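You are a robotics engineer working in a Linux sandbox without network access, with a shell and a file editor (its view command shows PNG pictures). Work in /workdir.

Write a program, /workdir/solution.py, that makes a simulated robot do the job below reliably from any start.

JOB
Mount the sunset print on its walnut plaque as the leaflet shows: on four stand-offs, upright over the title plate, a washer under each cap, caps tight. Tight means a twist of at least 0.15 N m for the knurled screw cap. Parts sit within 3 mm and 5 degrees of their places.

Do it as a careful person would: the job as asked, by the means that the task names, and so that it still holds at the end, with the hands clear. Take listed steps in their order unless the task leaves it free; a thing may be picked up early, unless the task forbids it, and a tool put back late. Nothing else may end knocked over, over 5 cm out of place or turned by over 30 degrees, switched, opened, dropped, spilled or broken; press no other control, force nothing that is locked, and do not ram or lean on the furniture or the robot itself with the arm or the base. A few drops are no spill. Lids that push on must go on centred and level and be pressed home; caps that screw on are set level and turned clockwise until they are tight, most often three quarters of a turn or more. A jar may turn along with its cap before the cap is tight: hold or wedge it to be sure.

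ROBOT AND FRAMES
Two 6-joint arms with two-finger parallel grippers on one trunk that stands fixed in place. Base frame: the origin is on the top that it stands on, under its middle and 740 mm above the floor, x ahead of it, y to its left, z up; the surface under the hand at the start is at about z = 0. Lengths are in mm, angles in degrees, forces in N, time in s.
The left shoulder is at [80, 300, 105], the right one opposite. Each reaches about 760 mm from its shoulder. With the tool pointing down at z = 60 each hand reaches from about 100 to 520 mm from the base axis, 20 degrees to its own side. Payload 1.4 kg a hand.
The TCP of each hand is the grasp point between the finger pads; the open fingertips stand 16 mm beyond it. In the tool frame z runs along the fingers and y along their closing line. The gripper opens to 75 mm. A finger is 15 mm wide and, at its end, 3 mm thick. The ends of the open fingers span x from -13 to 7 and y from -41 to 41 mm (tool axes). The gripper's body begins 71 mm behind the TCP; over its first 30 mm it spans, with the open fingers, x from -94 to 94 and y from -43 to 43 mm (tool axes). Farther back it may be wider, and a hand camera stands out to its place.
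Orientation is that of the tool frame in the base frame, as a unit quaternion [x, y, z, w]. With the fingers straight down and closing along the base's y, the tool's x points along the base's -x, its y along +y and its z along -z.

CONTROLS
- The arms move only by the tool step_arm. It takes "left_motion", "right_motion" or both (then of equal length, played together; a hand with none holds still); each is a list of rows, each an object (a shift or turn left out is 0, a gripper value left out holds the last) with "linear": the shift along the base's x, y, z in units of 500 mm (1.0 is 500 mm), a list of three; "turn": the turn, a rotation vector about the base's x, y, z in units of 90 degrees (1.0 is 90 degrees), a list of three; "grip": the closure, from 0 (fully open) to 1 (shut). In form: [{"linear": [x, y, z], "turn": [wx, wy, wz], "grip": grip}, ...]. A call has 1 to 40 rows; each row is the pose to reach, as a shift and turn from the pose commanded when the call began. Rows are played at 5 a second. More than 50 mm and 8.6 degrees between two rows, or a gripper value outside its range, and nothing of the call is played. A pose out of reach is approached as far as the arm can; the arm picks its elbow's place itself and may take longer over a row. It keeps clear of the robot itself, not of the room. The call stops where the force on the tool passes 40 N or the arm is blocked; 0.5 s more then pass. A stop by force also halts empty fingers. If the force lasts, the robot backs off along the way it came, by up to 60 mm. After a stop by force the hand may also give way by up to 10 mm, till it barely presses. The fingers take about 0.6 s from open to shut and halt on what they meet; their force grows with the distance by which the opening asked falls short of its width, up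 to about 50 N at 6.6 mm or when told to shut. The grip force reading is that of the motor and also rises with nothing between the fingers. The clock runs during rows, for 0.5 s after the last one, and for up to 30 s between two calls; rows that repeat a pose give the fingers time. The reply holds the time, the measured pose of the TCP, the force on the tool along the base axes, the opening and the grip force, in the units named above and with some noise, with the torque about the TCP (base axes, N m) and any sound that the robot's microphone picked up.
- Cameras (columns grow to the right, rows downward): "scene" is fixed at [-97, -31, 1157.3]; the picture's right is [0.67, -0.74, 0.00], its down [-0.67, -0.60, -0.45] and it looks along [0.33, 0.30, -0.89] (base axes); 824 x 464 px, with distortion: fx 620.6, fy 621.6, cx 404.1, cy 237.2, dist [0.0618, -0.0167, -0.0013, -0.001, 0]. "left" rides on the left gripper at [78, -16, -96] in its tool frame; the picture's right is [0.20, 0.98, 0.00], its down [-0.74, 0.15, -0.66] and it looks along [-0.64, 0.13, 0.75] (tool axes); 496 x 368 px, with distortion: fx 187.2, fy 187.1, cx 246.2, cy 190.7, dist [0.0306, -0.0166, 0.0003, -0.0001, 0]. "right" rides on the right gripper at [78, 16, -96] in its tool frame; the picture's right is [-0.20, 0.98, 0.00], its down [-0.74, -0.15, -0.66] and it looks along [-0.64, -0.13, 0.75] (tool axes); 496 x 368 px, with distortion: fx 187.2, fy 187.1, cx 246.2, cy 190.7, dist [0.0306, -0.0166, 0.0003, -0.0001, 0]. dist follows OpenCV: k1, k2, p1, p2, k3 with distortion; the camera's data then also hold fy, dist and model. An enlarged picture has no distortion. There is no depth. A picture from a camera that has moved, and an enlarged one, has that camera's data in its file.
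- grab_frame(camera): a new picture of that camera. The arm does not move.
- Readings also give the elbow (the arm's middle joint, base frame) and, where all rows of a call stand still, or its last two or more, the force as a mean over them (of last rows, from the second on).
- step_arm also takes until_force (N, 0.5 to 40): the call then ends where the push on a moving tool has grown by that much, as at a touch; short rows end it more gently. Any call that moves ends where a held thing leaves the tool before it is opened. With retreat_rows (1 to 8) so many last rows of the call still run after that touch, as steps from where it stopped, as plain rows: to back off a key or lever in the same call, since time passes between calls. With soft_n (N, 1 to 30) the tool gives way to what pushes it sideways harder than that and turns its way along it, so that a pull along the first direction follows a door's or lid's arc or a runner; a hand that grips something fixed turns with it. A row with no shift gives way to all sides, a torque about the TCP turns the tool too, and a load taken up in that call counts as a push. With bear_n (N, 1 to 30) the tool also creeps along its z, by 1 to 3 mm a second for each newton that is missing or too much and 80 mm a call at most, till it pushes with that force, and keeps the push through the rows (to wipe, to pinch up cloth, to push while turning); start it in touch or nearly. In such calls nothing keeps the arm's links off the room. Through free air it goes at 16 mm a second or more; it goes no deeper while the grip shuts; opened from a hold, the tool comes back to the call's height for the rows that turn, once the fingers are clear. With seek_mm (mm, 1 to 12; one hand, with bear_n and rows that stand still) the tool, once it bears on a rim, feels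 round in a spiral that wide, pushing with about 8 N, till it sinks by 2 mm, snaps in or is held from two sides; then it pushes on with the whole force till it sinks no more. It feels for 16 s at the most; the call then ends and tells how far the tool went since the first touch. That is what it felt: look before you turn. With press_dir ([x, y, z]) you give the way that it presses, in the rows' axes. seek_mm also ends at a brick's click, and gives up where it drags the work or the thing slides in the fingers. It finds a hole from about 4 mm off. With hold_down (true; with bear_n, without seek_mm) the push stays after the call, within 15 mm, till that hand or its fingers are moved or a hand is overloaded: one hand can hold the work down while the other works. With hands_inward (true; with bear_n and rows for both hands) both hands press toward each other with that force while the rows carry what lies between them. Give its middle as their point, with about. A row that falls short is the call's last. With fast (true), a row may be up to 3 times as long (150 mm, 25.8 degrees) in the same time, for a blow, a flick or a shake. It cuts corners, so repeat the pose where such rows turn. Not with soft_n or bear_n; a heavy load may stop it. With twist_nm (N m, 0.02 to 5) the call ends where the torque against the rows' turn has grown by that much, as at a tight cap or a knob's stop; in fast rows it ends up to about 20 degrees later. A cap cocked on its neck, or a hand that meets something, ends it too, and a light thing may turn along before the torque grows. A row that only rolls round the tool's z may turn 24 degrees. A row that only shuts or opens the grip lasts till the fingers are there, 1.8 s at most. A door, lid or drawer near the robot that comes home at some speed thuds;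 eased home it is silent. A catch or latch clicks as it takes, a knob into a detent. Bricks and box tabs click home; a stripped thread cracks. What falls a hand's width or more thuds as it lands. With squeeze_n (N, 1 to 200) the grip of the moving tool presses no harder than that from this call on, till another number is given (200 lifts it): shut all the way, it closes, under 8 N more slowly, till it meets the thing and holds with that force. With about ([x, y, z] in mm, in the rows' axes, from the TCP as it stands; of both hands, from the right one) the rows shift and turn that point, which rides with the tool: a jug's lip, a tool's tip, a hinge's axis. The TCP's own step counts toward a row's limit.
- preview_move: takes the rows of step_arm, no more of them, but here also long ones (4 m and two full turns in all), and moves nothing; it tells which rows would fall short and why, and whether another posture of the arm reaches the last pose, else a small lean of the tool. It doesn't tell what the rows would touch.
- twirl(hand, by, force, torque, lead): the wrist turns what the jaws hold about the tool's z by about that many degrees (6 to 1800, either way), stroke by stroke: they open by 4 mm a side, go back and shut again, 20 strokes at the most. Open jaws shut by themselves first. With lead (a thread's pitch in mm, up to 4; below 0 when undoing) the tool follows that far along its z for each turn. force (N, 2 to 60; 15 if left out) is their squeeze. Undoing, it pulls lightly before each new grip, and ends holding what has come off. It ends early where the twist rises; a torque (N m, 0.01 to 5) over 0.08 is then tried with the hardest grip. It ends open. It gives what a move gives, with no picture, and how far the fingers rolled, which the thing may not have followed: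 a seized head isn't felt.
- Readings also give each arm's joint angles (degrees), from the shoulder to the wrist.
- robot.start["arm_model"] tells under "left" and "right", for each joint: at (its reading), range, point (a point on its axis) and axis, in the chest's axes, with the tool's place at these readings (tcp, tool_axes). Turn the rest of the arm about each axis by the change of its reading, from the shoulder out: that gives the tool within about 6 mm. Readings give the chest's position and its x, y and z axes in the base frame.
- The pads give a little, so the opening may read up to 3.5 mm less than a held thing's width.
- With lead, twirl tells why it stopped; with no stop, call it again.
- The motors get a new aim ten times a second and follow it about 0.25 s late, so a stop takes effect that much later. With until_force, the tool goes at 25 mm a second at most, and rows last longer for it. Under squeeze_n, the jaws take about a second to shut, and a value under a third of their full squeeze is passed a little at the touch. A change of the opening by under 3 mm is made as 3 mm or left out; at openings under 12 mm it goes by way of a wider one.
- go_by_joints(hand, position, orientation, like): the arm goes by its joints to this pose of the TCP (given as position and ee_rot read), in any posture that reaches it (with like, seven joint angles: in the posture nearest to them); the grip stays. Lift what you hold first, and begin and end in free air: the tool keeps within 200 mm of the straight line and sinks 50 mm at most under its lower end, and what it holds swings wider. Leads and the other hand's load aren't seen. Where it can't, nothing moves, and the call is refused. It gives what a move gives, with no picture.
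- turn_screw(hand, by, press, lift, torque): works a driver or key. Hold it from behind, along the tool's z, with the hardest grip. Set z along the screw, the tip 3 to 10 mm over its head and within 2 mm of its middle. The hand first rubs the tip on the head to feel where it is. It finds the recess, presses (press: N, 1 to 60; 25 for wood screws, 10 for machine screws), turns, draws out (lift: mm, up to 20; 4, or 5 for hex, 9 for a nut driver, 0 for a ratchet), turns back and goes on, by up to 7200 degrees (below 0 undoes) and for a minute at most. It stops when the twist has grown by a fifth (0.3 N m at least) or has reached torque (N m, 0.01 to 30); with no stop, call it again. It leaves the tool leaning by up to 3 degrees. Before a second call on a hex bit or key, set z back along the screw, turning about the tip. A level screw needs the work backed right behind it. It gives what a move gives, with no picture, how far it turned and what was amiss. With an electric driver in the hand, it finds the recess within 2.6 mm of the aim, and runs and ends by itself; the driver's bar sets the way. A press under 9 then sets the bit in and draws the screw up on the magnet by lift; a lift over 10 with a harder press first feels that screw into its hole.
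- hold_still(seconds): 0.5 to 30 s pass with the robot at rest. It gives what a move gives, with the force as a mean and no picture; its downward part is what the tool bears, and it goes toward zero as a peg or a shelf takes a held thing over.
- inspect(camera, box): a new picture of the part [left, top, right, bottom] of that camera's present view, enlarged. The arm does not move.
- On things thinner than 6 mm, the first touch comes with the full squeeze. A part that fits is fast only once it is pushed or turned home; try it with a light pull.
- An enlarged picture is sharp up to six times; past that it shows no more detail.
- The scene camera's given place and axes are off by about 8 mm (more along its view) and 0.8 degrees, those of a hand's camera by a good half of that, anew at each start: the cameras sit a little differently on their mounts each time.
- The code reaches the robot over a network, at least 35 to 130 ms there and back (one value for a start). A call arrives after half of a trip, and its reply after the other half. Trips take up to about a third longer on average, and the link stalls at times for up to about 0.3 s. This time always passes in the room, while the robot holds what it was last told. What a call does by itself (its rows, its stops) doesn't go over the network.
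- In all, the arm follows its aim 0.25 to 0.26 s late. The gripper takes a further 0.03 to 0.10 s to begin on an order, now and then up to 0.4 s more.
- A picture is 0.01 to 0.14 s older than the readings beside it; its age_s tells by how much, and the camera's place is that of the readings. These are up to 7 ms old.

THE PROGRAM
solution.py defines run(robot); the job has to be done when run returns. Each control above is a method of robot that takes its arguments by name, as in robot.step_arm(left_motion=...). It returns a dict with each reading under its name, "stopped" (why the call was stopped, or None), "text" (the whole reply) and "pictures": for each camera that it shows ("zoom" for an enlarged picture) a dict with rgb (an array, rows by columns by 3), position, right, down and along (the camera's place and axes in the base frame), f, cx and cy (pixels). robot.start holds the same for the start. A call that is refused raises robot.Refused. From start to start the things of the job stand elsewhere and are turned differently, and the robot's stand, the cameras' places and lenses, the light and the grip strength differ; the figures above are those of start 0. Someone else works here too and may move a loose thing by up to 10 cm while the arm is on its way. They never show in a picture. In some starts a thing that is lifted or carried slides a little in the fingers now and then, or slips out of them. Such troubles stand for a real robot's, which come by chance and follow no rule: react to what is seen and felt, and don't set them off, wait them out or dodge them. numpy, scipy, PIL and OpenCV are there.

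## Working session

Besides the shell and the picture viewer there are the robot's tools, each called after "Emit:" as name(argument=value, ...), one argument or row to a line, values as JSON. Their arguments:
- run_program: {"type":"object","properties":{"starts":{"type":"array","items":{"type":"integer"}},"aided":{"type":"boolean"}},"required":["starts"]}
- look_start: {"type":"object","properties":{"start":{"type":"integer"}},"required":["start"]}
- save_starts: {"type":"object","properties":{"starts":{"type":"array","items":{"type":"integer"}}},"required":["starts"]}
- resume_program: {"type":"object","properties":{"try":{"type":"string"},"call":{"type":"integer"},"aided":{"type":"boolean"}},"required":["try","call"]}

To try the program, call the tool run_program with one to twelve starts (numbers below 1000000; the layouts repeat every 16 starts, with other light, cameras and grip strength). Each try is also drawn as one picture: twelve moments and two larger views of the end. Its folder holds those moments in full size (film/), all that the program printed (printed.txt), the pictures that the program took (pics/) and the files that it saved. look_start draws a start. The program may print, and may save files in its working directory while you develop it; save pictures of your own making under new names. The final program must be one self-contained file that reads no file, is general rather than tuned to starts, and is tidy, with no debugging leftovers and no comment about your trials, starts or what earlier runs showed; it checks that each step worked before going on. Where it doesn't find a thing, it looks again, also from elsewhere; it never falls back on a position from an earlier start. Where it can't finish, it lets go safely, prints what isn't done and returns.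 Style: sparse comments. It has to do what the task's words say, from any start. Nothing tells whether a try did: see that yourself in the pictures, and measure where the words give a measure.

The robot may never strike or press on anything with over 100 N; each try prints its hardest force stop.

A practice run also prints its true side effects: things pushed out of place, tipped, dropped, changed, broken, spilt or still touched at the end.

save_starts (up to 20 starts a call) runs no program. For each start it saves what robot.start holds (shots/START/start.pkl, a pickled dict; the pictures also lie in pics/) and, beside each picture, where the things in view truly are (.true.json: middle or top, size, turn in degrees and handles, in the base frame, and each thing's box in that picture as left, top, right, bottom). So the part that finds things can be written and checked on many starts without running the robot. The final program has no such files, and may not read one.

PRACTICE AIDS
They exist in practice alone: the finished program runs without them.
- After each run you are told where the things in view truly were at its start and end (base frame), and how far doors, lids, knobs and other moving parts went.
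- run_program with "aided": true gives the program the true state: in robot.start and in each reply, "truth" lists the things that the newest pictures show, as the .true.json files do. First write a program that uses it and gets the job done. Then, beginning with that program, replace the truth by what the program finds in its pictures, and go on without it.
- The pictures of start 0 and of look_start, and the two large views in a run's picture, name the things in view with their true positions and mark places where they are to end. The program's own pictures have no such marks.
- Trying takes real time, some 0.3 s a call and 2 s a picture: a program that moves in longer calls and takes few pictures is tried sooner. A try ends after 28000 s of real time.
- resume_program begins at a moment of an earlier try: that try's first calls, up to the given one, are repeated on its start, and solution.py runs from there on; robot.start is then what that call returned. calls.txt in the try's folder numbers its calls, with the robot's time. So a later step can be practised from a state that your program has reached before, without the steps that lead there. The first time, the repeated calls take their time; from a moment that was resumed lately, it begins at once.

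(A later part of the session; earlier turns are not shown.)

```bash
cd /workdir && cat src/hands.py src/caps.py
```

```text
PAD, TIPS, OPEN, LEAN = vec(-1., 0., 11.), vec((5., 0., 16.), (-5., 0., 16.), (-14.6, 0., 8.)), 40., 33.


class Hold:
    """A round part in the fingers: its middle in the tool frame, and the lean of the tool that sets it upright."""

    def __init__(self, kind, T):
        axis = T[:3, 2] * (-1 if kind is not CAP and T[2, 2] > 0 else 1)
        self.kind, self.middle, self.lean = kind, T[:3, 3], math.degrees(math.atan2(-axis[0], -axis[2]))
        self.taken, self.snags, self.weight = self.held(), 0, .35 * (kind is not WASHER)

    def held(self):
        return pose(down(0, self.lean).T, self.middle)

    def points(self):
        return app(self.held(), self.kind.hull())

    def foot(self):
        return app(self.held(), (0., 0., -self.kind.height / 2))

    def tool(self, foot, yaw, lean=None):
        """The tool's pose that puts the part's foot here."""
        R = down(yaw, self.lean if lean is None else lean)
        return pose(R, foot - R @ self.foot())

    def measure(self, arm, view):
        """Finds in a picture how the part sits in the fingers."""
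        arm.place(view)
        view = view.bare().covered(arm.hulls(), .2)
        view.T = arm.lens()
        for loose in (1., 3.):
            fit = track([view], self.kind.model, self.taken, doubt(vec(2.5, 1., 1.) * loose, vec(.5, .7 * loose ** 2, .5)),
                        (14 * loose, 14, 7, 3, 2), self.held())
            if fit.share() > .6:
                now = Hold(self.kind, fit.T)
                self.middle, self.lean = now.middle, now.lean
                break
        print(f'    held {fit.share():.2f}', self.middle, self.middle - self.taken[:3, 3], f'{self.lean:.1f}')  #D


def grasps(part, ground):
    """Tool poses that would hold a part by its flanks, each with a cost."""
    upright, flat = abs(part.axis[2]) > .985, part.kind is WASHER
    tilt = math.degrees(math.acos(np.clip(part.axis[2], -1, 1)))
    for k, yaw in enumerate(np.arange(0., 360., 15.) if upright else heading(part.axis) + vec(0., 180.)):
        match = [] if upright or tilt > LEAN + 4 else [tilt if k else -tilt]
        for lean in [0., 12., -12., 22., -22., LEAN, -LEAN] + match:
            R = down(yaw, lean)
            p = part.middle + part.axis * (part.axis[2] > .5) * (not flat) - R @ PAD
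            lift = max(0., ground + (.2 if flat else 2.5) - (TIPS @ R.T + p)[:, 2].min())
            for extra in (0., 3.)[:2 - flat]:
                yield (lean / 24) ** 2 + ((lift + extra) / 3.5) ** 2, pose(R, p + UP * (lift + extra))


class Hardware:
    """Brings the small parts of one kind to the studs."""

    def __init__(self, scene, kind):
        self.scene, self.kind, self.studs = scene, kind, [0, 1, 2, 3]

    def step(self):
        """Does what comes next. Tells whether every stud has its part."""
        arm = self.scene.holder()
        if arm is None:
            self.pick()
            return False
        _, k, yaw = self.seating(arm, arm.hold)
        arm.hold.snags += 1
        if k is None or arm.hold.snags > 3:
            self.set_down(arm)
        else:
            self.seat(arm, k, yaw)
            self.let_go(arm)
            self.check(arm, k)
        return not self.studs

    def recover(self):
        self.scene.recover()

    def give_up(self):
        if arm := self.scene.holder():
            self.set_down(arm)

    def seating(self, arm, hold):
        """The cheapest way to put a part that is held like this on a stud: cost, stud and yaw."""
        scene, best = self.scene, (np.inf, None, None)
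        for k in self.studs * (abs(hold.lean) < LEAN + 4):
            top = scene.stud(k)
            scene.furnish(arm, top, idle=False)
            for yaw in range(0, 360, 15):
                tools = [hold.tool(vec(*top[:2], z), yaw) for z in (self.drop(hold, k), top[2] + 18)]
                if (q := arm.solve(tools[0])) is not None:
                    cost = .4 - .4 * math.cos(math.radians(yaw - heading(scene.plaque.pose()[:3, 3] - top)))
                    cost += (hold.lean / 24) ** 2 + abs(abs(q[5]) - 65) / 90
                    if cost < best[0]:
                        best = min(best, (cost + scene.strain(arm, tools, OPEN), k, yaw), key=lambda b: b[0])
        return best

    def drop(self, hold, k):
        """The height of the part's foot at which it is let go."""
        tips = ((TIPS - hold.foot()) @ down(0, hold.lean).T)[:, 2].min()
        under = SEAT[2] if self.kind is not BARREL else PLAQUE[2]
        return 46.5 if self.kind is CAP else max(self.scene.stack[k] + 3.5, under + 2. - tips)

    def plan(self, parts, arms):
        """The cheapest grasp of one of these parts, counting what must follow: cost, arm, part and tool pose."""
        scene, best, seats = self.scene, (np.inf, None, None, None), {}
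        for part, arm in itertools.product(parts, arms):
            for cost, T in sorted(grasps(part, scene.support(part.middle)), key=lambda g: g[0]):
                q = arm.solve(T)
                if arm.chain.room(q) < 3 or (cost := cost + np.abs(q - arm.q).max() / 150 + 3 * part.snags) > best[0]:
                    continue
                hold = Hold(self.kind, inv(T) @ along(part.axis, part.middle))
                if (key := (arm, round(hold.lean / 3))) not in seats:
                    seats[key] = min(self.seating(arm, hold)[0], 7. + max(0., abs(hold.lean) - LEAN) / 8)
                if (cost := cost + seats[key]) < best[0]:
                    scene.furnish(arm, part.middle, idle=False)
                    cost += scene.strain(arm, [shifted(T, h * UP) for h in (0, 12, 25)], OPEN)
                    best = min(best, (cost, arm, part, T), key=lambda b: b[0])
        return best

    def above(self, arm, T):
        """Joint angles from which to look at a grasp before making it."""
        return leaning(arm, shifted(T, 45 * UP))

    def pick(self):
        scene = self.scene
        parts = [part for part in scene.parts if part.kind is self.kind and part.votes[self.kind] > .45]
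        cost, arm, part, T = self.plan(parts, scene.arms)
        if part is None:
            scene.search()
            raise Setback(f'no {self.kind.name} can be seen and reached')
        print('pick', self.kind.name, arm.side, part.middle, f'{cost:.1f} of {len(parts)}')  #D
        part.snags += 1
        scene.park(scene.other(arm))
        for _ in range(3):
            scene.travel(arm, self.above(arm, T), OPEN)
            self.examine(arm, part)
            before, T = T, self.plan([part], [arm])[3]
            if T is None:
                raise Setback('a part cannot be grasped')
            if stride(T, before) < 30:
                break
        arm.slide(shifted(T, 22 * UP), within=2.5)
        arm.slide(T, within=1.5)
        arm.grip(0., 6, squeeze_n=20)
        print(f'  shut {arm.width:.1f}', gap(arm.tool(), T), arm.force)  #D
        if abs(arm.width + 1 - 2 * self.kind.radius) > 2.5:
            arm.grip(OPEN)
            raise Setback('the fingers missed the ' + self.kind.name)
        held = inv(arm.tool()) @ along(part.axis, part.middle)
        arm.hold = Hold(self.kind, shifted(held, (0., -held[1, 3], 0.)))
        scene.parts.remove(part)
        arm.slide(shifted(arm.tool(), 18 * UP))
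        arm.follow([self.above(arm, T)], 20.)

    def examine(self, arm, part):
        """Takes a close look at where and how a part lies."""
        scene, kind = self.scene, self.kind
        wide = arm.look()
        for thing in scene.things:
            scene.follow(thing, wide)
        close, best = arm.zoom(part.middle, 75), None
        top, ground = part.middle + UP * kind.height / 2, scene.ground(kind, part.middle)
        for px in rounds(close, top, 34)[:2] + [close.project(top)]:
            fit = examine(close, px, ground, [WASHER] if kind is WASHER else [BARREL, CAP])[0]
            best = fit if best is None or fit.worth > best.worth else best
            if best.worth > .8:
                break
        print(f'  seen {best.kind.name} {best.worth:.2f}', best.T[:3, 3] - part.middle, best.T[:3, 2])  #D
        arm.robot.stash('examine', close, T=best.T, kind=best.kind.name)  #D
        if best.worth < .62:
            scene.parts.remove(part)
            scene.list_parts([wide])
            raise Setback(f'the {kind.name} is not where it was')
        part.middle, part.axis, part.weight = best.T[:3, 3], best.T[:3, 2], 9.
        part.votes = {best.kind: 9.}
        if best.kind is not CAP and part.axis[2] < 0:
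            part.axis = -part.axis
        scene.list_parts([wide])
        if best.kind is not kind:
            raise Setback('a part is of another kind')

    def spots(self, arm):
        """Free places on the table, those handiest for the arm at the plaque first."""
        scene = self.scene
        scene.furnish()
        middle = scene.plaque.pose()[:3, 3]
        near = min(scene.arms, key=lambda a: np.linalg.norm(a.chain.base - middle))
        P = Map(16, (90, 560), (-500, 800)).xy.reshape(-1, 2)
        free = scene.room.distance(np.pad(P, ((0, 0), (0, 2))) + (0, 0, 2, 0))
        cost = sum((np.maximum(np.abs(np.linalg.norm(P - a.chain.base[:2], axis=1) - 300) - 110, 0) / 40) ** 2 for a in (near, arm))
        cost += np.linalg.norm(P - arm.tool()[:2, 3], axis=1) / 300 + np.maximum(70 - free, 0) / 10
        return P[np.argsort(cost + 99 * (free < 30))[:60:3]]

    def set_down(self, arm):
        """Stands the held part on the table as upright as can be, to take it again in a better way."""
        scene, hold, best = self.scene, arm.hold, (np.inf, None, None)
        for n, spot in enumerate(self.spots(arm)):
            scene.furnish(arm, idle=False)
            for yaw, lean in itertools.product(range(0, 360, 30), {np.clip(hold.lean, -m, m) for m in (22., LEAN, 42.)}):
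                R = down(yaw, lean)
                low = min((hold.points() @ R.T)[:, 2].min() - 1., (TIPS @ R.T)[:, 2].min() - 1.5)
                T = pose(R, vec(*(spot - (R @ hold.middle)[:2]), -low))
                if (cost := n / 6 + ((hold.lean - lean) / 14) ** 2) < best[0]:
                    cost += scene.strain(arm, [T, shifted(T, 30 * UP)], OPEN)
                    best = min(best, (cost, T, hold.lean - lean), key=lambda b: b[0])
        _, T, tilt = best
        if T is None:
            raise Setback('there is no room to set a part down')
        print('set down', app(T, hold.middle), tilt)  #D
        scene.travel(arm, self.above(arm, T))
        arm.slide(shifted(T, 12 * UP), within=2.)
        arm.slide(T, within=1.5)
        part = Part(app(arm.tool(), hold.middle))
        part.middle[2], part.votes = self.kind.height / 2, {self.kind: 9.}
        self.let_go(arm)
        scene.parts.append(part)

    def let_go(self, arm):
        arm.hold = None
        arm.grip(OPEN, 3)
        T = arm.tool()
        arm.slide(shifted(T, 20 * UP))
        arm.follow([self.above(arm, T)], 20.)

    def sight(self, arm, k):
        """Looks at the stud and the held part."""
        if arm.width < self.kind.radius:
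            raise Setback(f'the {self.kind.name} has left the fingers')
        close = self.scene.sight(arm, k)
        arm.hold.measure(arm, close)
        arm.robot.stash('sight', close, H=arm.hold.held(), kind=self.kind.name, k=k, stack=list(self.scene.stack), mounted=self.scene.mounted, plaque=self.scene.plaque.pose())  #D
        print('    miss', arm.misses(arm.hold.foot()[None], self.scene.stud(k))[0])  #D

    def seat(self, arm, k, yaw):
        scene, hold = self.scene, arm.hold
        print('seat', k, yaw, f'{hold.lean:.1f}')  #D
        scene.travel(arm, arm.solve(hold.tool(scene.stud(k) + 18 * UP, yaw)))
        self.sight(arm, k)
        for trial in (0., 0., 1.2, -1.2):
            aside = rz(yaw) @ vec(trial, 0, 0)
            arm.slide(hold.tool(scene.stud(k) + 5 * UP, yaw), within=2.)
            for _ in range(3):
                arm.line_up(hold.foot()[None], scene.stud(k) + aside, 4.5, .45)
                self.sight(arm, k)
                if np.linalg.norm(arm.misses(hold.foot()[None], scene.stud(k) + aside)[0, :2]) < .6:
                    break
            top = scene.stud(k)
            for depth in (6.5, 9.):
                arm.dip(hold.foot(), top[2] - depth)
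                z = app(arm.tool(), hold.foot())[2]
                print(f'  dip {top[2] - z:.1f}', arm.aim - arm.q, arm.force)  #D
                if z < top[2] - 4.2:
                    if z > self.drop(hold, k) + 2:
                        arm.slide(hold.tool(vec(*top[:2], self.drop(hold, k)), yaw), 6.)
                    return
            arm.dip(hold.foot(), top[2] + 5.)
        raise Setback(f'the {self.kind.name} does not go on the stud')

    def height(self, arm, k, close, z, play):
        """How high the middle of the part on this stud is, about z; None if the picture shows no such part."""
        T = pose(p=vec(*self.scene.stud(k)[:2], z))
        fit = track([close], self.kind.model, T, doubt(play, 1.), (20, 10, 5, 2))
        arm.robot.stash('check', close, T=fit.T, kind=self.kind.name)  #D
        print(f'  check {fit.share():.2f} {fit.hits()} z {fit.T[2, 3]:.1f}', gap(fit.T, T))  #D
        return fit.T[2, 3] if fit.share() > .5 and np.linalg.norm(gap(fit.T, T)[:2]) < 4 else None

    def check(self, arm, k):
        """Makes sure that the part has come to rest on its stud, if need be from a second place."""
        scene, z = self.scene, self.scene.stack[k] + self.kind.height / 2
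        self.studs.remove(k)
        scene.stack[k] += self.kind.height
        if self.height(arm, k, arm.zoom(scene.stud(k), 75), z, (1.5, 1.5, .7)) is None:
            for turn in (50., -50.):
                goal = leaning(arm, pose(rz(turn) @ arm.tool()[:3, :3], arm.tool()[:3, 3] + 10 * UP), 12.)
                scene.furnish(arm)
                if goal is not None and scene.room.clearance(arm, [goal], arm.width)[0] > 10:
                    scene.travel(arm, goal)
                    break
            if self.height(arm, k, scene.sight(arm, k), z, (1., 1., .7)) is None:
                self.missing(arm, k, z - self.kind.height / 2)

    def missing(self, arm, k, stack):
        self.studs.append(k)
        self.scene.stack[k] = stack
        self.scene.search([arm])
        raise Setback(f'the {self.kind.name} is not on its stud')


class Caps(Hardware):
    """Sets the caps on the studs and screws them down."""
    START, HOME, WIDE, THREAD, TWIST = 52.6, 49., 34., 1300., .25

    def __init__(self, scene):
        super().__init__(scene, CAP)
        self.loose, self.turned, self.first = None, 0., None

    def step(self):
        if self.loose is None:
            super().step()
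        else:
            self.tighten(self.loose)
            self.loose = None
        return not self.studs and self.loose is None

    def check(self, arm, k):
        self.studs.remove(k)
        self.loose, self.turned, self.first = k, 0., None
        self.scene.stack[k] = self.START + CAP.height / 2

    def around(self, k, yaw, lean=0., z=51.5):
        R = down(yaw, lean)
        return pose(R, vec(*self.scene.stud(k)[:2], z) - R @ PAD)

    def arc(self, arm, k, lean):
        """The longest run of yaws, clockwise, through which this arm can turn the cap."""
        self.scene.furnish(arm, self.scene.stud(k), idle=False)
        best, run, roll = [], [], None
        for yaw in range(720, 0, -10):
            T = self.around(k, yaw, lean)
            if self.scene.strain(arm, [T], self.WIDE, 4.) > 1.2:
                run = []
                continue
            roll, last = arm.solve(T)[5], roll
            run = (run if run and abs(roll - last) < 40 else []) + [yaw]
            best = max(best, run, key=len)
        spare = max(0, len(best) - 21) // 2
        return best[spare:spare + 21]

    def swing(self, arm, k, lean, start, end, z, pace, **options):
        """Turns the hand about the stud."""
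        yaws = np.linspace(start, end, int(abs(end - start) / 2.5) + 2)
        arm.follow([arm.solve(self.around(k, yaw, lean, z)) for yaw in yaws], pace, **options)

    def stroke(self, arm, k, lean, start, end, hard):
        """Grips the cap, turns it and goes back. A light grip slips on a seated cap; a hard one is stopped by the twist."""
        arm.grip(0., 5, squeeze_n=200 if hard else 20)
        if abs(arm.width + 1 - 2 * CAP.radius) > 3:
            raise Setback('the fingers missed the cap')
        resisted = False
        try:
            self.swing(arm, k, lean, start, end, 50., *((18.,) if hard else (85.,)), **({'twist_nm': self.TWIST} if hard else {'fast': True}))
        except Stopped as why:
            print('   stop:', why)  #D
            resisted = True
        turned = (start - heading(-arm.tool()[:3, 0]) + 30) % 360 - 30
        print(f'  stroke {hard} w {arm.width:.1f} turned {turned:.0f} of {self.turned:.0f}', arm.aim - arm.q, arm.force, arm.torque, app(arm.tool(), PAD) - self.scene.stud(k))  #D
        self.turned += turned
        arm.grip(self.WIDE, 3)
        self.swing(arm, k, lean, start - turned, start, 51.5, 85., fast=True)
        return resisted and hard

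    def level(self, arm, k):
        z = self.height(arm, k, self.scene.sight(arm, k), self.START - 3.6 * min(1., self.turned / self.THREAD), (.6, .6, 3.))
        self.first = self.first or z
        return z

    def tighten(self, k):
        scene = self.scene
        ways = [(arm, lean, self.arc(arm, k, lean)) for arm in scene.arms for lean in (0., 12., -12.)]
        arm, lean, yaws = max(ways, key=lambda w: min(len(w[2]), 15) - abs(w[1]) / 3 - 2 * (w[0] in scene.parked))
        print('tighten', k, arm.side, lean, yaws[:1], len(yaws))  #D
        if len(yaws) < 4:
            raise Setback('there is no room to turn a cap')
        scene.park(scene.other(arm))
        scene.travel(arm, leaning(arm, self.around(k, yaws[0], lean, 85.)), self.WIDE)
        seen, self.first = self.level(arm, k), self.first
        arm.slide(self.around(k, yaws[0], lean), within=1.5)
        if self.level(arm, k) is None and seen is None:
            self.loose = None
            self.missing(arm, k, SEAT[2] + WASHER.height)
        for n in itertools.count(1):
            if self.turned > 2 * self.THREAD:
                raise Setback('a cap does not get tight')
            if EXPERIMENT and self.turned > 1500 and len(self.studs) == 3: experiment(self, arm, k, lean, yaws[0]); self.turned = 1499.  #D
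            hard = self.turned > self.THREAD and not (EXPERIMENT and len(self.studs) == 3 and self.turned != 1499.)
            tight = self.stroke(arm, k, lean, yaws[0], max(yaws[-1], yaws[0] - 100) if hard else yaws[-1], hard)
            if tight or n % 3 == 0:
                z = self.level(arm, k)
                if tight and z and (z < self.first - 2 or z < self.HOME + 1.5):
                    break
            arm.slide(self.around(k, yaws[0], lean), within=2.)
        scene.stack[k] = self.HOME + CAP.height / 2
        arm.slide(shifted(arm.tool(), 30 * UP))
```

```bash
cd /workdir && cat src/sheet.py
```

```text
DEPTH, GAP, TILTS = 17., 22., (3., 6., 10., 14., 18., 24., 30.)
SHEET = vec(*((x, y, z) for x in np.linspace(-1, 1, 7) * PRINT[0] for y in np.linspace(-1, 1, 5) * PRINT[1] for z in (-1, 0)))


class Pinch:
    """A way to hold the print by its faces. T is the tool's pose in the print's frame."""

    def __init__(self, arm, edge, offset, angle, flip):
        E, z, y = pose(rz(90 * edge)), rz(angle) @ vec(1, 0, 0), UP * flip
        tip = vec(DEPTH - PRINT[edge % 2], offset, -.5)
        self.arm, self.T, self.spot = arm, E @ pose(np.c_[np.cross(y, z), y, z], tip - 16 * z), app(E, tip - 8 * z)
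        self.cost, self.snags = (angle / 50) ** 2 + (offset / 70) ** 2 + 1.5 * (flip != arm.chain.sign), 0
        self.name = arm.side[0], edge, offset, angle, flip * arm.chain.sign  #D


class Sheet(Thing):
    """The print as it rides on a carrier, an arm or the plaque. The belief keeps how it has shifted about a pivot."""
    weight, top = 2., 60.

    def __init__(self, at, carrier, T, pivot, sigma):
        self.belief, self.model, self.at, self.uses = carrier.belief, print_model, at, np.r_[at, carrier.at]
        self.carrier, self.T, self.pivot = carrier, T, pivot
        self.belief.reset(at, np.zeros(6), sigma)

    def held(self, x=None):
        return self.T @ moved(pose(p=self.pivot), (self.belief.x if x is None else x)[self.at]) @ pose(p=-self.pivot)

    def pose(self, x=None):
        return self.carrier.pose(x) @ self.held(x)

    def points(self):
        return app(self.held(), SHEET)

    def locate(self, view, turns=(0.,)):
        """Learns from this picture, trying the print turned by these angles about the pivot. Gives the fit or None."""
        for turn in turns:
            fit = self.measure(view, None, self.pose() @ pose(rz(turn), self.pivot) @ pose(p=-self.pivot))
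            print(f'      sheet {turn} {fit.share():.2f} {fit.hits()}', gap(fit.T, self.pose()))  #D
            if self.accept(fit):
                return fit
        return None


class Lie:
    """The print at P on a support of some size, over whose far edge it tips when lifted at a spot."""

    def __init__(self, P, support=None, size=HOLES[2]):
        self.P, self.support, self.size = P, P if support is None else support, size

    def hinge(self, spot):
        """That edge, as a pose with x away from the spot; None if the print would tip over a corner."""
        middle = app(inv(self.support), self.P[:3, 3])
        way = (middle - app(inv(self.support) @ self.P, spot))[:2]
        reach = (np.sign(way) * self.size[:2] - middle[:2]) / (way + 1e-9)
        k = int(np.where(reach > 0, reach, np.inf).argmin())
        if abs(middle[:2] + way * reach[k])[1 - k] > self.size[1 - k] - 8:
            return None
        return self.support @ pose(rz(90 * k + 180 * (way[k] < 0))) @ pose(p=(self.size[k], 0, middle[2] - 1))

    def stations(self, H, tilt, T, spot):
        """Tool poses: holding the tipped print, round the edge of the lying one, and drawn back from that."""
        tipped, normal = H @ pose(ry(tilt)) @ inv(H) @ self.P, self.P[:3, 2]
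        held = tipped @ T
        flat = shifted(held, app(self.P, spot) - app(tipped, spot))
        return held, flat, shifted(flat, -27 * unit(flat[:3, 2] - normal * (normal @ flat[:3, 2])))


class Mounting:
    """Brings the print from its rest onto the studs."""
    YAWS, SLIP = np.arange(0., 360., 15.), vec(6., 6., .5, 1.5, 1.5, 3.)

    def __init__(self, scene):
        self.scene, self.at = scene, scene.belief.add(np.zeros(6), np.ones(6))
        self.lie, self.table, self.pinch, self.then, self.retreat, self.lost = None, None, None, None, None, False
        self.pinches = [Pinch(arm, edge, offset, angle, flip) for arm in scene.arms for edge in range(4)
                        for offset in ((-55, -28, 0, 28, 55) if edge % 2 else (-20, 0, 20))
                        for angle in range(-60, 61, 15) for flip in (1, -1)]

    def step(self):
        """Does what comes next. Tells whether the print is mounted."""
        arm = self.scene.holder()
        if self.scene.mounted:
            return True
        if self.lost:
            self.find()
        elif arm is None:
            self.take()
        elif self.then is None:
            self.hang(arm)
        else:
            self.lay_back(arm, self.then)
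        return self.scene.mounted

    def recover(self):
        if self.retreat:
            self.lost = not self.scene.mounted
            self.retreat[0].grip(GAP, 3)
            self.draw_back()
        arm = self.scene.holder()
        self.scene.recover()
        if arm:
            self.measure(arm, False)
            self.pinch.snags += 1
            if self.pinch.snags > 2:
                self.then = self.way_back()

    def give_up(self):
        if arm := self.scene.holder():
            self.lay_back(arm, self.way_back())

    def way_back(self):
        """The yaw at which the held print is most easily laid on its rest."""
        self.furnish(self.pinch.arm)
        return min(self.YAWS, key=lambda yaw: self.effort(self.pinch, self.on_rest(yaw))[0])

    def on_studs(self, z=47.):
        return Lie(self.scene.plaque.pose() @ pose(p=vec(*SEAT[:2], z)))

    def on_rest(self, yaw):
        rest = self.scene.rest
        return Lie(pose(rz(yaw), rest[:3, 3] + PRINT[2] * UP), rest, REST)

    def lying(self):
        return self.lie or Lie(self.scene.print.pose(), self.scene.rest, REST)

    def furnish(self, arm):
        scene = self.scene
        scene.furnish(arm, idle=False)
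        scene.room.blocks = [block for block in scene.room.blocks if block[1] is not PRINT]

    def effort(self, pinch, lie, scale=16.):
        """The cost of making or giving up this pinch, and the tilt that it takes."""
        H, best = lie.hinge(pinch.spot), (np.inf, None)
        if H is None or np.linalg.norm(app(lie.P @ pinch.T, Chain.HAND) - pinch.arm.chain.base) > 620:
            return best
        for tilt in TILTS:
            if (tilt / scale) ** 2 < best[0]:
                held, flat, back = lie.stations(H, tilt, pinch.T, pinch.spot)
                tools = flat, back, held, moved(flat, gap(back, flat) / 2), shifted(held, 25 * UP), shifted(back, 25 * UP)
                best = min(best, ((tilt / scale) ** 2 + self.scene.strain(pinch.arm, tools, GAP, 2.5), tilt), key=lambda b: b[0])
        return best

    def awkward(self, pinch, lie, tilt):
        """The cost of threading the print with a folded wrist, or with the arm between it and the fixed camera."""
        arm, overhead = pinch.arm, self.scene.overhead
        held = lie.stations(lie.hinge(pinch.spot), tilt, pinch.T, pinch.spot)[0]
        q = arm.solve(held)
        overhead.place(overhead.given)
        view = overhead.given.covered(arm_hulls(arm, q, 1.))
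        rim = app(held @ inv(pinch.T), np.concatenate([e.P for e in print_model(UP, None)]))
        return (max(0., abs(q[4]) - 55) / 15) ** 2 + (max(0., .75 - view.clear(view.project(rim)).mean()) / .2) ** 2

    def efforts(self, lie, threading=False):
        out = []
        for arm in self.scene.arms:
            self.furnish(arm)
            for pinch in (p for p in self.pinches if p.arm is arm):
                cost, tilt = self.effort(pinch, lie, 12. if threading else 16.)
                out.append(cost + (self.awkward(pinch, lie, tilt) if threading and tilt else 0.))
        return np.array(out)

    def plan(self):
        """The best pinch, and the yaw at which to lay the print back on its rest for another one, if any."""
        own = vec(*(pinch.cost + 2 * pinch.snags for pinch in self.pinches))
        start, end = own + self.efforts(self.lying()), self.efforts(self.on_studs(), True)
        rest, yaws = end, [None] * len(end)
        if (start + end).min() > 6:
            if self.table is None:
                self.table = np.array([self.efforts(self.on_rest(yaw)) for yaw in self.YAWS])
            for _ in range(3):
                again = 2 + self.table + (self.table + own + rest).min(1)[:, None]
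                rest = np.minimum(end, again.min(0))
            yaws = [None if e <= r else yaw for e, r, yaw in zip(end, rest, self.YAWS[again.argmin(0)])]
        best = int((start + rest).argmin())
        print('print plan', self.pinches[best].name, yaws[best], f'{own[best]:.1f} {start[best]:.1f} {end[best]:.1f} {rest[best]:.1f}')  #D
        if not np.isfinite((start + rest)[best]):
            raise Setback('the print cannot be grasped where it lies')
        return self.pinches[best], yaws[best]

    def poses(self, pinch, lie, T, scale=16.):
        self.furnish(pinch.arm)
        tilt = self.effort(pinch, lie, scale)[1]
        if tilt is None:
            raise Setback('there is no room to hold the print there')
        return tilt, lie.stations(lie.hinge(pinch.spot), tilt, T, pinch.spot)

    def confirm(self, arm):
        """Looks whether the print still lies on its rest as believed, and notes it if the two have been moved."""
        scene, before = self.scene, self.scene.print.pose()
        wide, far = arm.look(), scene.overhead.zoom(before[:3, 3], 420)
        fits = [scene.print.watch(view) for view in (far, wide)]
        print('  print seen', [fit and (round(fit.share(), 2), int(fit.hits())) for fit in fits], gap(scene.print.pose(), before))  #D
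        if not any(fits):
            self.lost, self.table = not scene.print.find([scene.overhead.look(), wide]), None
            scene.rest = scene.print.pose() @ inv(before) @ scene.rest
            raise Setback('the print is not where it was')

    def take(self):
        scene = self.scene
        self.pinch, self.then = pinch, _ = self.plan()
        arm, pinch.snags = pinch.arm, pinch.snags + 1
        scene.park(scene.other(arm))
        tilt, (held, flat, back) = self.poses(pinch, self.lying(), pinch.T)
        scene.travel(arm, leaning(arm, shifted(back, 45 * UP)), GAP)
        if self.lie is None:
            pinch.snags -= 1
            self.confirm(arm)
            pinch.snags += 1
            tilt, (held, flat, back) = self.poses(pinch, self.lying(), pinch.T)
        arm.slide(back, within=2.)
        arm.slide(flat, within=2.)
        self.retreat = arm, back
        arm.slide(held, within=3.)
        arm.grip(0., 7, squeeze_n=200)
        print(f'  shut {arm.width:.1f} tilt {tilt}', gap(arm.tool(), held), arm.force)  #D
        arm.hold, self.retreat = Sheet(self.at, arm, inv(pinch.T), pinch.spot, self.SLIP), None
        if scene.print in scene.things:
            scene.things.remove(scene.print)
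        arm.slide(shifted(arm.tool(), 30 * UP))
        self.measure(arm, False)
        pinch.snags -= 1

    def views(self, arm, P, plaque):
        """Pictures of the print near P from overhead and from the hand. If asked, the plaque is looked at as well."""
        scene = self.scene
        wide = arm.look()
        far = scene.overhead.zoom(scene.plaque.pose()[:3, 3] + 30 * UP if plaque else P[:3, 3], 420)
        if plaque:
            scene.belief.loosen(scene.plaque.at, NUDGE)
            fits = [scene.plaque.watch(view.covered([app(P, SHEET * (1.04, 1.06, 1.))])) for view in (far, wide)]
            print('    plaque', [fit and (round(fit.share(), 2), int(fit.hits())) for fit in fits])  #D
            if not any(fits):
                scene.find_plaque(arm)
                raise Setback('the plaque is not where it was')
        for view in (far, wide):
            view.source.place(view)
        return far, wide.bare().covered(arm.hulls())

    def measure(self, arm, plaque=True):
        """Finds how the print sits in the fingers."""
        sheet = arm.hold
        sheet.belief.loosen(self.at, self.SLIP * (.1, .1, .2, .2, .2, .1))
        views = self.views(arm, sheet.pose(), plaque)
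        for turns in (0.,), (0., 7., -7., 15., -15.):
            fits = [sheet.locate(view, turns) for view in views]
            if fits[0] or fits[1] and (turns[1:] or sheet.shown(views[0]) < 40):
                break
            sheet.belief.loosen(self.at, self.SLIP * 1.5)
        for view in views: arm.robot.stash('sheet', view, P=sheet.pose(), plaque=self.scene.plaque.pose(), stack=list(self.scene.stack))  #D
        print('    sheet', sheet.belief.x[self.at])  #D
        if not any(fits):
            arm.hold, self.lost = None, True
            raise Setback('the print is not in the fingers')

    def carry(self, arm, T):
        goal = next((q for h in (35, 25, 15) if arm.chain.room(q := arm.solve(shifted(T, h * UP))) > 1), None)
        if goal is None:
            raise Setback('a pose is out of reach')
        self.scene.travel(arm, goal)

    def let_go(self, arm, flat, back):
        arm.hold, self.retreat = None, (arm, back)
        arm.grip(GAP, 3)
        arm.slide(flat, 5., within=2.5)

    def draw_back(self):
        (arm, back), self.retreat = self.retreat, None
        arm.slide(back, 8.)
        arm.follow([leaning(arm, shifted(back, 45 * UP))], 20.)

    def lay_back(self, arm, yaw):
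        scene, lie = self.scene, self.on_rest(yaw)
        tilt, (held, flat, back) = self.poses(self.pinch, lie, inv(arm.hold.held()))
        self.carry(arm, held)
        arm.slide(shifted(held, 10 * UP), within=3.)
        arm.slide(held, 6.)
        self.let_go(arm, flat, back)
        self.lie = None
        scene.belief.reset(scene.print.at, (*lie.P[:2, 3], yaw), (4., 4., 3.))
        scene.things.append(scene.print)
        self.draw_back()
        self.confirm(arm)
        print('  laid back', gap(scene.print.pose(), lie.P))  #D

    def hang(self, arm):
        """Threads the tipped print on the two far studs, then lowers its near edge."""
        scene, sheet, pinch, top = self.scene, arm.hold, self.pinch, STUDS[0, 2]
        tilt, _ = self.poses(pinch, self.on_studs(), pinch.T, 12.)
        hinge = self.on_studs().hinge(pinch.spot)
        far, seeming = np.abs(app(inv(hinge) @ self.on_studs().P, HOLES)[:, 0]) < 1, np.zeros(3)

        def stations(z):
            lie = self.on_studs(z)
            return lie.stations(lie.hinge(pinch.spot), tilt, inv(sheet.held()), pinch.spot)

        def holes():
            return app(sheet.held(), HOLES[far] - .5 * UP)

        def studs():
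            return app(scene.plaque.pose(), STUDS[far]) + seeming

        self.carry(arm, stations(top)[0])
        self.measure(arm)
        for trial in (0., 0., 0., 1.5, -1.5):
            arm.slide(stations(top + 9)[0], within=3.)
            for n in range(4):
                arm.line_up(holes(), studs() + trial * hinge[:3, 0], 8., .9, 4.)
                self.measure(arm)
                off = arm.misses(holes(), studs() + trial * hinge[:3, 0])
                print('    off', off.round(1).tolist(), arm.q)  #D
                if np.linalg.norm(off[:, :2], axis=1).max() < 1.1 + .1 * n:
                    break
            arm.dip(holes()[off[:, 2].argmax()], studs()[0, 2] - 7.)
            self.measure(arm)
            off = app(arm.tool(), holes()) - studs()
            print('  dip', off.round(1).tolist(), arm.aim - arm.q, arm.force)  #D
            if off[:, 2].max() < -3.:
                break
            # a hole rests on its stud, so any height that it seems to have is an error in depth of the fixed camera
            sight = studs().mean(0) - scene.overhead.camera()[:3, 3]
            seeming += sight / sight[2] * np.clip(min(off[:, 2], key=abs), -2., 2.)
            arm.dip(holes().mean(0), top + 9.)
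        else:
            raise Setback('the print does not go on the studs')
        _, flat, back = stations(47.)
        self.let_go(arm, flat, back)
        for _ in range(4):
            P = self.seated(arm, far)
            if scene.mounted:
                break
            aside = (app(scene.plaque.pose(), STUDS) - app(P, HOLES))[~far].mean(0) * (1, 1, 0)
            arm.slide(shifted(flat, 19 * UP), 6.)
            flat, back = (shifted(T, np.clip(aside, -4, 4)) for T in (flat, back))
            arm.slide(shifted(flat, 19 * UP), within=1.)
            arm.slide(flat, 5.)
        self.lie, self.retreat = Lie(P), (arm, back)
        self.draw_back()

    def seated(self, arm, far):
        """Finds the print on the studs, and notes it as mounted if it lies on the stand-offs."""
        scene, pivot, tries = self.scene, HOLES[far].mean(0), []
        views = self.views(arm, self.on_studs(SEAT[2]).P, True)
        for rise in (0., 11.3):
            tilt = rotv(unit(np.cross(UP, pivot)) * math.degrees(rise / np.linalg.norm(2 * pivot)))
            T = pose(tilt, SEAT + pivot) @ pose(p=-pivot)
            sheet = Sheet(self.at, scene.plaque, T, pivot, (1., 1., .7, .5, .5, 1.))
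            fits = [sheet.measure(view) for view in views]
            tries.append((sum(fit.hits() for fit in fits), T))
            print('  seated?', rise, [(round(f.share(), 2), int(f.hits()), gap(f.T, sheet.pose())) for f in fits])  #D
        sheet = Sheet(self.at, scene.plaque, max(tries, key=lambda t: t[0])[1], pivot, (1.5, 1.5, 1.5, 1.5, 1.5, 1.5))
        fits = [sheet.locate(view) for view in views]
        off = app(sheet.held(), HOLES) - STUDS
        print('  holes', off.round(1).tolist())  #D
        for view in views: arm.robot.stash('seated', view, P=sheet.pose(), plaque=scene.plaque.pose(), stack=list(self.scene.stack))  #D
        if any(fits) and off[:, 2].max() < -5 and np.abs(off[:, :2]).max() < 4:
            scene.mounted, scene.stack = True, [SEAT[2]] * 4
        return sheet.pose()

    def find(self):
        """Searches for the print, which may lie anyhow."""
        scene, best = self.scene, None
        if scene.print in scene.things:
            scene.things.remove(scene.print)
        seen = {arm: len(views) for arm, views in scene.views.items()}
        scene.search()
        views = [view for arm, n in seen.items() for view in scene.views[arm][n:]]
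        for (x, y, yaw), _ in matches(views, print_pattern, 30., count=2):
            near = sorted(views, key=lambda v: math.dist(v.T[:2, 3], (x, y)))[:3]
            for z, lean in itertools.product((41., 22.), (vec(0, 0, 0), *(15 * circle(4)))):
                T = pose(rz(yaw) @ rotv(lean), (x, y, z))
                fit = track(near, print_model, T, doubt((15., 15., 15.), 10.), (24, 14, 8, 4, 2))
                best = fit if best is None or fit.hits() > best.hits() else best
        print(f'  found print {best.share():.2f} {best.hits()}', best.T[:3, 3], best.T[:3, 2])  #D
        if best.share() < .55 or best.hits() < 60:
            raise Setback('the print is not to be seen')
        self.lost, self.lie, P = False, Lie(best.T), best.T
        off = app(P, HOLES) - app(scene.plaque.pose(), STUDS)
        if off[:, 2].max() < -5 and np.abs(off[:, :2]).max() < 4:
            scene.mounted, scene.stack = True, [SEAT[2]] * 4
        elif P[2, 2] > .998 and abs(P[2, 3] - PRINT[2]) < 4 and scene.support(P[:3, 3]) != PLAQUE[2]:
            self.lie, self.table = None, None
            scene.belief.reset(scene.print.at, (*P[:2, 3], heading(P[:3, 0])), (2., 2., 1.))
            scene.things.append(scene.print)
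            if not within(app(inv(scene.rest), P[:3, 3]), REST):
                scene.rest = pose(scene.rest[:3, :3], (*P[:2, 3], 0.))
```

```bash
cd /workdir && grep -n -A28 "== Mounting" runs/022_start3/printed.txt | cut -c1-220; ls runs/022_start3 | head -40; ls runs/022_start3/pics | tail -20 | tr '\n' ' '; cat ed.py dev.py world.py t1.py show.py tile.py
```

```text
64:== Mounting call 145 cpu 15 real 5.2
65-print plan ('l', 1, -55, 45, 1.0) 315.0 1.4 6.0 inf 14.5
66-  print seen [None, (np.float64(0.84), 108)] [0.19 0.13 0.   0.   0.   0.  ]
67-  shut 0.0 tilt 30.0 [-0.73 -0.86  0.02 -0.15 -0.09  0.18] [ 0.  -1.1 -2.1]
68-      sheet 0.0 0.00 0 [0. 0. 0. 0. 0. 0.]
69-      sheet 0.0 0.00 0 [-0.42 -1.01 -1.69 -1.01  0.6   0.16]
70-      sheet 0.0 0.00 0 [0. 0. 0. 0. 0. 0.]
71-      sheet 7.0 0.00 0 [0. 0. 0. 0. 0. 0.]
72-      sheet -7.0 0.00 0 [0. 0. 0. 0. 0. 0.]
73-      sheet 15.0 0.00 0 [0. 0. 0. 0. 0. 0.]
74-      sheet -15.0 0.00 0 [0. 0. 0. 0. 0. 0.]
75-      sheet 0.0 0.05 5 [ -8.17  -7.08 -17.07 -15.19   2.61   3.8 ]
76-      sheet 7.0 0.33 34 [-20.86   8.39  -5.12 -21.95  -1.85  -5.07]
77-      sheet -7.0 0.01 1 [-2.63  5.02  4.09  0.6  -2.47  1.54]
78-      sheet 15.0 0.23 23 [ 0.51 -3.96 -0.47  0.63  1.48 -1.62]
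79-      sheet -15.0 0.25 28 [ 38.99 -37.7  -24.84 -17.46 -25.28  10.67]
80-    sheet [0. 0. 0. 0. 0. 0.]
81-SETBACK the print is not in the fingers ['step', 'take', 'measure']
82-search 1
83-  found print 0.93 208 [249.11 789.17  43.52] [ 0.01 -0.01  1.  ]
84-print plan ('l', 2, -20, 0, 1.0) 270.0 0.1 1.9 inf 23.4
85-  print seen [None, (np.float64(0.97), 138)] [0.47 0.37 0.   0.   0.   0.22]
86-  shut 0.0 tilt 30.0 [-0.08 -0.05  2.5   0.2   0.1   0.03] [ 0.8 -0.5 -1.7]
87-      sheet 0.0 0.00 0 [0. 0. 0. 0. 0. 0.]
88-      sheet 0.0 0.33 33 [ 10.69 -10.2   -5.64  -5.81   1.24  -3.97]
89-      sheet 0.0 0.00 0 [0. 0. 0. 0. 0. 0.]
90-      sheet 7.0 0.00 0 [0. 0. 0. 0. 0. 0.]
91-      sheet -7.0 0.00 0 [0. 0. 0. 0. 0. 0.]
92-      sheet 15.0 0.00 0 [0. 0. 0. 0. 0. 0.]
calls.txt
ck_0_Survey.pkl
ck_103_Hardware.pkl
ck_111_Hardware.pkl
ck_11_Survey.pkl
ck_145_Mounting.pkl
ck_162_Mounting.pkl
ck_184_Mounting.pkl
ck_202_Mounting.pkl
ck_220_Mounting.pkl
ck_22_Survey.pkl
ck_23_Hardware.pkl
ck_31_Hardware.pkl
ck_53_Hardware.pkl
ck_61_Hardware.pkl
ck_76_Hardware.pkl
ck_84_Hardware.pkl
ck_img0.png
ck_img1.png
ck_img10.png
ck_img11.png
ck_img12.png
ck_img13.png
ck_img14.png
ck_img15.png
ck_img16.png
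ck_img17.png
ck_img18.png
ck_img19.png
ck_img2.png
ck_img20.png
ck_img21.png
ck_img22.png
ck_img23.png
ck_img24.png
ck_img25.png
ck_img26.png
ck_img27.png
ck_img28.png
ck_img29.png
234_left.json 234_left.png 236_zoom.json 236_zoom.png 239_left.json 239_left.png 242_left.json 242_left.png 244_left.json 244_left.png 246_left.json 246_left.png 249_right.json 249_right.png 251_right.json 251_right.png 254_right.json 254_right.png 256_right.json 256_right.png def sub(path, a, b, n=1):
    s=open(path).read()
    assert a in s, (path, a)
    open(path,'w').write(s.replace(a,b) if n==0 else s.replace(a,b,n))
def cut(path, a, b, new):
    s=open(path).read(); i=s.index(a); j=len(s) if b is None else s.index(b,i)
    open(path,'w').write(s[:i]+new+s[j:])
import json,pickle,glob,os,sys,time
for f in 'kin cam edge things belief arm find parts room scene hands sheet caps'.split()+os.environ.get('MORE','').split():
    exec(compile(open(f'/workdir/src/{f}.py').read(),f'/workdir/src/{f}.py','exec'))
from tile import tile
np.set_printoptions(precision=2,suppress=True,linewidth=170)
def loadpic(path):
    d=json.load(open(path[:-4]+'.json'));d['rgb']=cv2.imread(path)[:,:,::-1].copy();return d
def load(path): return View(loadpic(path))
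def draw(v,T,model,z=2,im=None,col=(255,255,0)):
    if im is None: im=cv2.resize((v.rgb[:,:,::-1]*(.6+.4*v.open[...,None])).astype(np.uint8),None,fx=z,fy=z,interpolation=cv2.INTER_CUBIC)
    eye=app(inv(T),v.T[:3,3])
    for e in model(eye,v):
        if not len(e.P):continue
        P,_=e.seen_from(eye);px=v.pix(app(inv(v.T)@T,P))
        for p in px[v.clear(px)]: cv2.circle(im,tuple(np.round(((p+.5)*z-.5)*16).astype(int).tolist()),14,col,-1,cv2.LINE_AA,4)
    return im
class Fake: pass
def survey_data(d):
    """arms and views of a logged survey run"""
    L=pickle.load(open(d+'/log.pkl','rb'));r=Fake();r.start=dict(L[0]['out']);r.start['pictures']={c:loadpic(f'{d}/pics/000_{c}.png') for c in ('left','right')}
    B=Belief();arms={s:Arm(r,s,B) for s in ('left','right')};views={s:[arms[s].make_view(r.start['pictures'][s])] for s in arms}
    files={s:sorted(glob.glob(f'{d}/pics/*_{s}.png'))[1:] for s in arms};cmd={s:a.chain.fk(a.q) for s,a in arms.items()};truth={}
    for e in L:
        for t in e['out'].get('truth') or []: truth[(t['name'],tuple(t['centre']))]=t
        if e['name']=='step_arm':
            for s,a in arms.items():
                if s+'_motion' in e['args']:
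                    w=e['args'][s+'_motion'][-1];cmd[s]=moved(cmd[s],np.r_[vec(*w['linear'])*500,vec(*w['turn'])*90]);a.aim=a.chain.ik(cmd[s]);a.note(e['out'])
        if e['name']=='grab_frame':
            s=e['args']['camera'];p=loadpic(files[s].pop(0));a=arms[s];a.q=a.chain.ik(View(p).T@inv(a.mount));views[s].append(a.make_view(p))
    return r,B,arms,views,list(truth.values())
def unstash(k):
    v=View.__new__(View);v.__dict__.update(k['view']);v.rgb=cv2.imdecode(v.jpg,1);v.open=cv2.imdecode(v.mask,0).astype(np.float32);v.img=(v.rgb*v.gain).astype(np.float32);return v
# offline scene from the truth of a layout
class W: pass
def truth_of(s):
    T={}
    for f in glob.glob(f'shots/{s}/pics/*.true.json')+glob.glob(f'shots/{s}/*.true.json'):
        d=json.load(open(f))
        for t in (d if isinstance(d,list) else d.get('things',d)): T[(t['name'],tuple(t['centre']))]=t
    for f in glob.glob(f'runs/01[012]_start{s}/keep.pkl'):
        for t in pickle.load(open(f,'rb'))[1]:
            if not any(n==t['name'] and np.linalg.norm(np.subtract(c,t['centre']))<110*('cap' not in n and 'barrel' not in n and 'washer' not in n)+15 for n,c in T): T[(t['name'],tuple(t['centre']))]=t
    return list(T.values())
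def world(s):
    r=Fake();r.start=pickle.load(open(f'shots/{s}/start.pkl','rb'));S=Scene(r);T=truth_of(s)
    S.belief.x[S.left.at[:9]]=0;S.belief.x[S.right.at[:9]]=0
    for th,n in((S.plaque,'walnut plaque'),(S.board,'hardware board'),(S.print,'sunset metal print')):
        for t in T:
            if t['name']==n: S.belief.x[th.at]=(*t['centre'][:2],t['yaw']);th.known=True
    for t in T:
        for k in(BARREL,WASHER,CAP):
            if k.name in t['name'] and t['size'][0]<25:
                p=Part(vec(*t['centre']));p.votes[k]=1.;p.tilt=t['tilt'];S.parts.append(p)
    R=S.room;R.wall=S.print.pose()[1,3]+275;R.open=R.open*0+99
    Ls=[t for t in T if t['name']=='leaflet'];ys=R.grid.xy[0,:,1];fr=0*ys+720
    for t in Ls: fr[np.abs(ys-t['centre'][1])<226]=t['centre'][0]-100
    R.fronts=fr;S.leaf=[t['centre'][:2] for t in Ls]
    for a in S.arms: a.q=a.aim=vec(-75.*a.chain.sign,-6.,106.,76.,0.,-60.*a.chain.sign)
    return S
exec(open('dev.py').read());exec(open('world.py').read())
for s in range(16):
    S=world(s);S.rest=shifted(S.print.pose(),-PRINT[2]*UP);S.parts=[p for p in S.parts if p.kind is not BARREL];S.stack=[39.]*4
    M=Mounting(S);t=time.time()
    try: p,y=M.plan()
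    except Setback as e: print(s,e);continue
    if y is not None:
        S.belief.x[S.print.at[2]]=y;S.belief.x[S.print.at[:2]]=S.rest[:2,3];p,y=M.plan()
    M.furnish(p.arm);lie=M.on_studs();c,tilt=M.effort(p,lie,12.)
    if tilt:
        held=lie.stations(lie.hinge(p.spot),tilt,p.T,p.spot)[0];q=p.arm.solve(held);v=S.overhead.given.covered(arm_hulls(p.arm,q,1.))
        rim=app(held@inv(p.T),np.concatenate([e.P for e in print_model(UP,None)]))
        sight=unit(lie.P[:3,3]-v.T[:3,3])
        print('   ',s,'tilt',tilt,'q',q.round(),'vis %.2f'%v.clear(v.project(rim)).mean(),'aslant %.0f'%math.degrees(math.acos(-sight[2])),'dist %.0f'%np.linalg.norm(lie.P[:3,3]-v.T[:3,3]),'%.1fs'%(time.time()-t))
import sys
exec(open('/workdir/dev.py').read())
def keep(run): return pickle.load(open(f'/workdir/runs/{run}/keep.pkl','rb'))[0]
def pic(k,z=1.5):
    v=unstash(k);t=k['tag']
    K={'barrel':BARREL,'washer':WASHER,'cap':CAP}
    im=None
    if t in('examine','check','cap'): im=draw(v,k['T'],K[k['kind']].model,z)
    if t=='sight':
        im=draw(v,k['plaque'],lambda e,w:plaque_model(e,w,k['stack'],k['mounted']),z) if k['plaque'] is not None else draw(v,np.eye(4),lambda e,w:[],z)
        w=v.bare();w.T=k['lens'];im=draw(w,k['H'],K[k['kind']].model,z,im,(0,0,255))
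    if t=='lost': im=draw(v,k['plaque'],lambda e,w:plaque_model(e,w,k['stack'],k['mounted']),z)
    if t in('sheet','seated'):
        im=draw(v,k['P'],print_model,z)
        if k['plaque'] is not None: im=draw(v,k['plaque'],lambda e,w:plaque_model(e,w,k['stack'],False),z,im,(0,0,255))
    if im is None: im=draw(v,np.eye(4),lambda e,w:[],z)
    return im
if __name__=='__main__':
    Ks=[k for k in keep(sys.argv[1]) if k['tag'] in sys.argv[2].split(',')]
    print([(i,k['call']) for i,k in enumerate(Ks)])
    if len(sys.argv)>3:
        idx=eval('np.r_['+sys.argv[3]+']');cols=int(sys.argv[4]) if len(sys.argv)>4 else 3
        tile([pic(Ks[i]) for i in idx],cols,'/workdir/v/a.png',1700,[f"{i} {Ks[i]['tag']} {Ks[i]['call']}" for i in idx])
import sys,cv2,numpy as np
def tile(ims,cols,out,w=None,labels=None):
    h0=max(i.shape[0] for i in ims);w0=max(i.shape[1] for i in ims)
    rows=(len(ims)+cols-1)//cols
    S=np.zeros((rows*h0,cols*w0,3),np.uint8)
    for k,i in enumerate(ims):
        y,x=k//cols*h0,k%cols*w0
        S[y:y+i.shape[0],x:x+i.shape[1]]=i
        if labels: cv2.putText(S,str(labels[k]),(x+4,y+16),0,.5,(0,255,255),1,cv2.LINE_AA)
    if w and S.shape[1]>w: S=cv2.resize(S,None,fx=w/S.shape[1],fy=w/S.shape[1],interpolation=cv2.INTER_AREA)
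    cv2.imwrite(out,S)
if __name__=='__main__':
    f=sys.argv[2:]
    tile([cv2.imread(x) for x in f],int(sys.argv[1]),'/workdir/v/a.png',1700,[x.split('/')[-1][:-4] for x in f])
```

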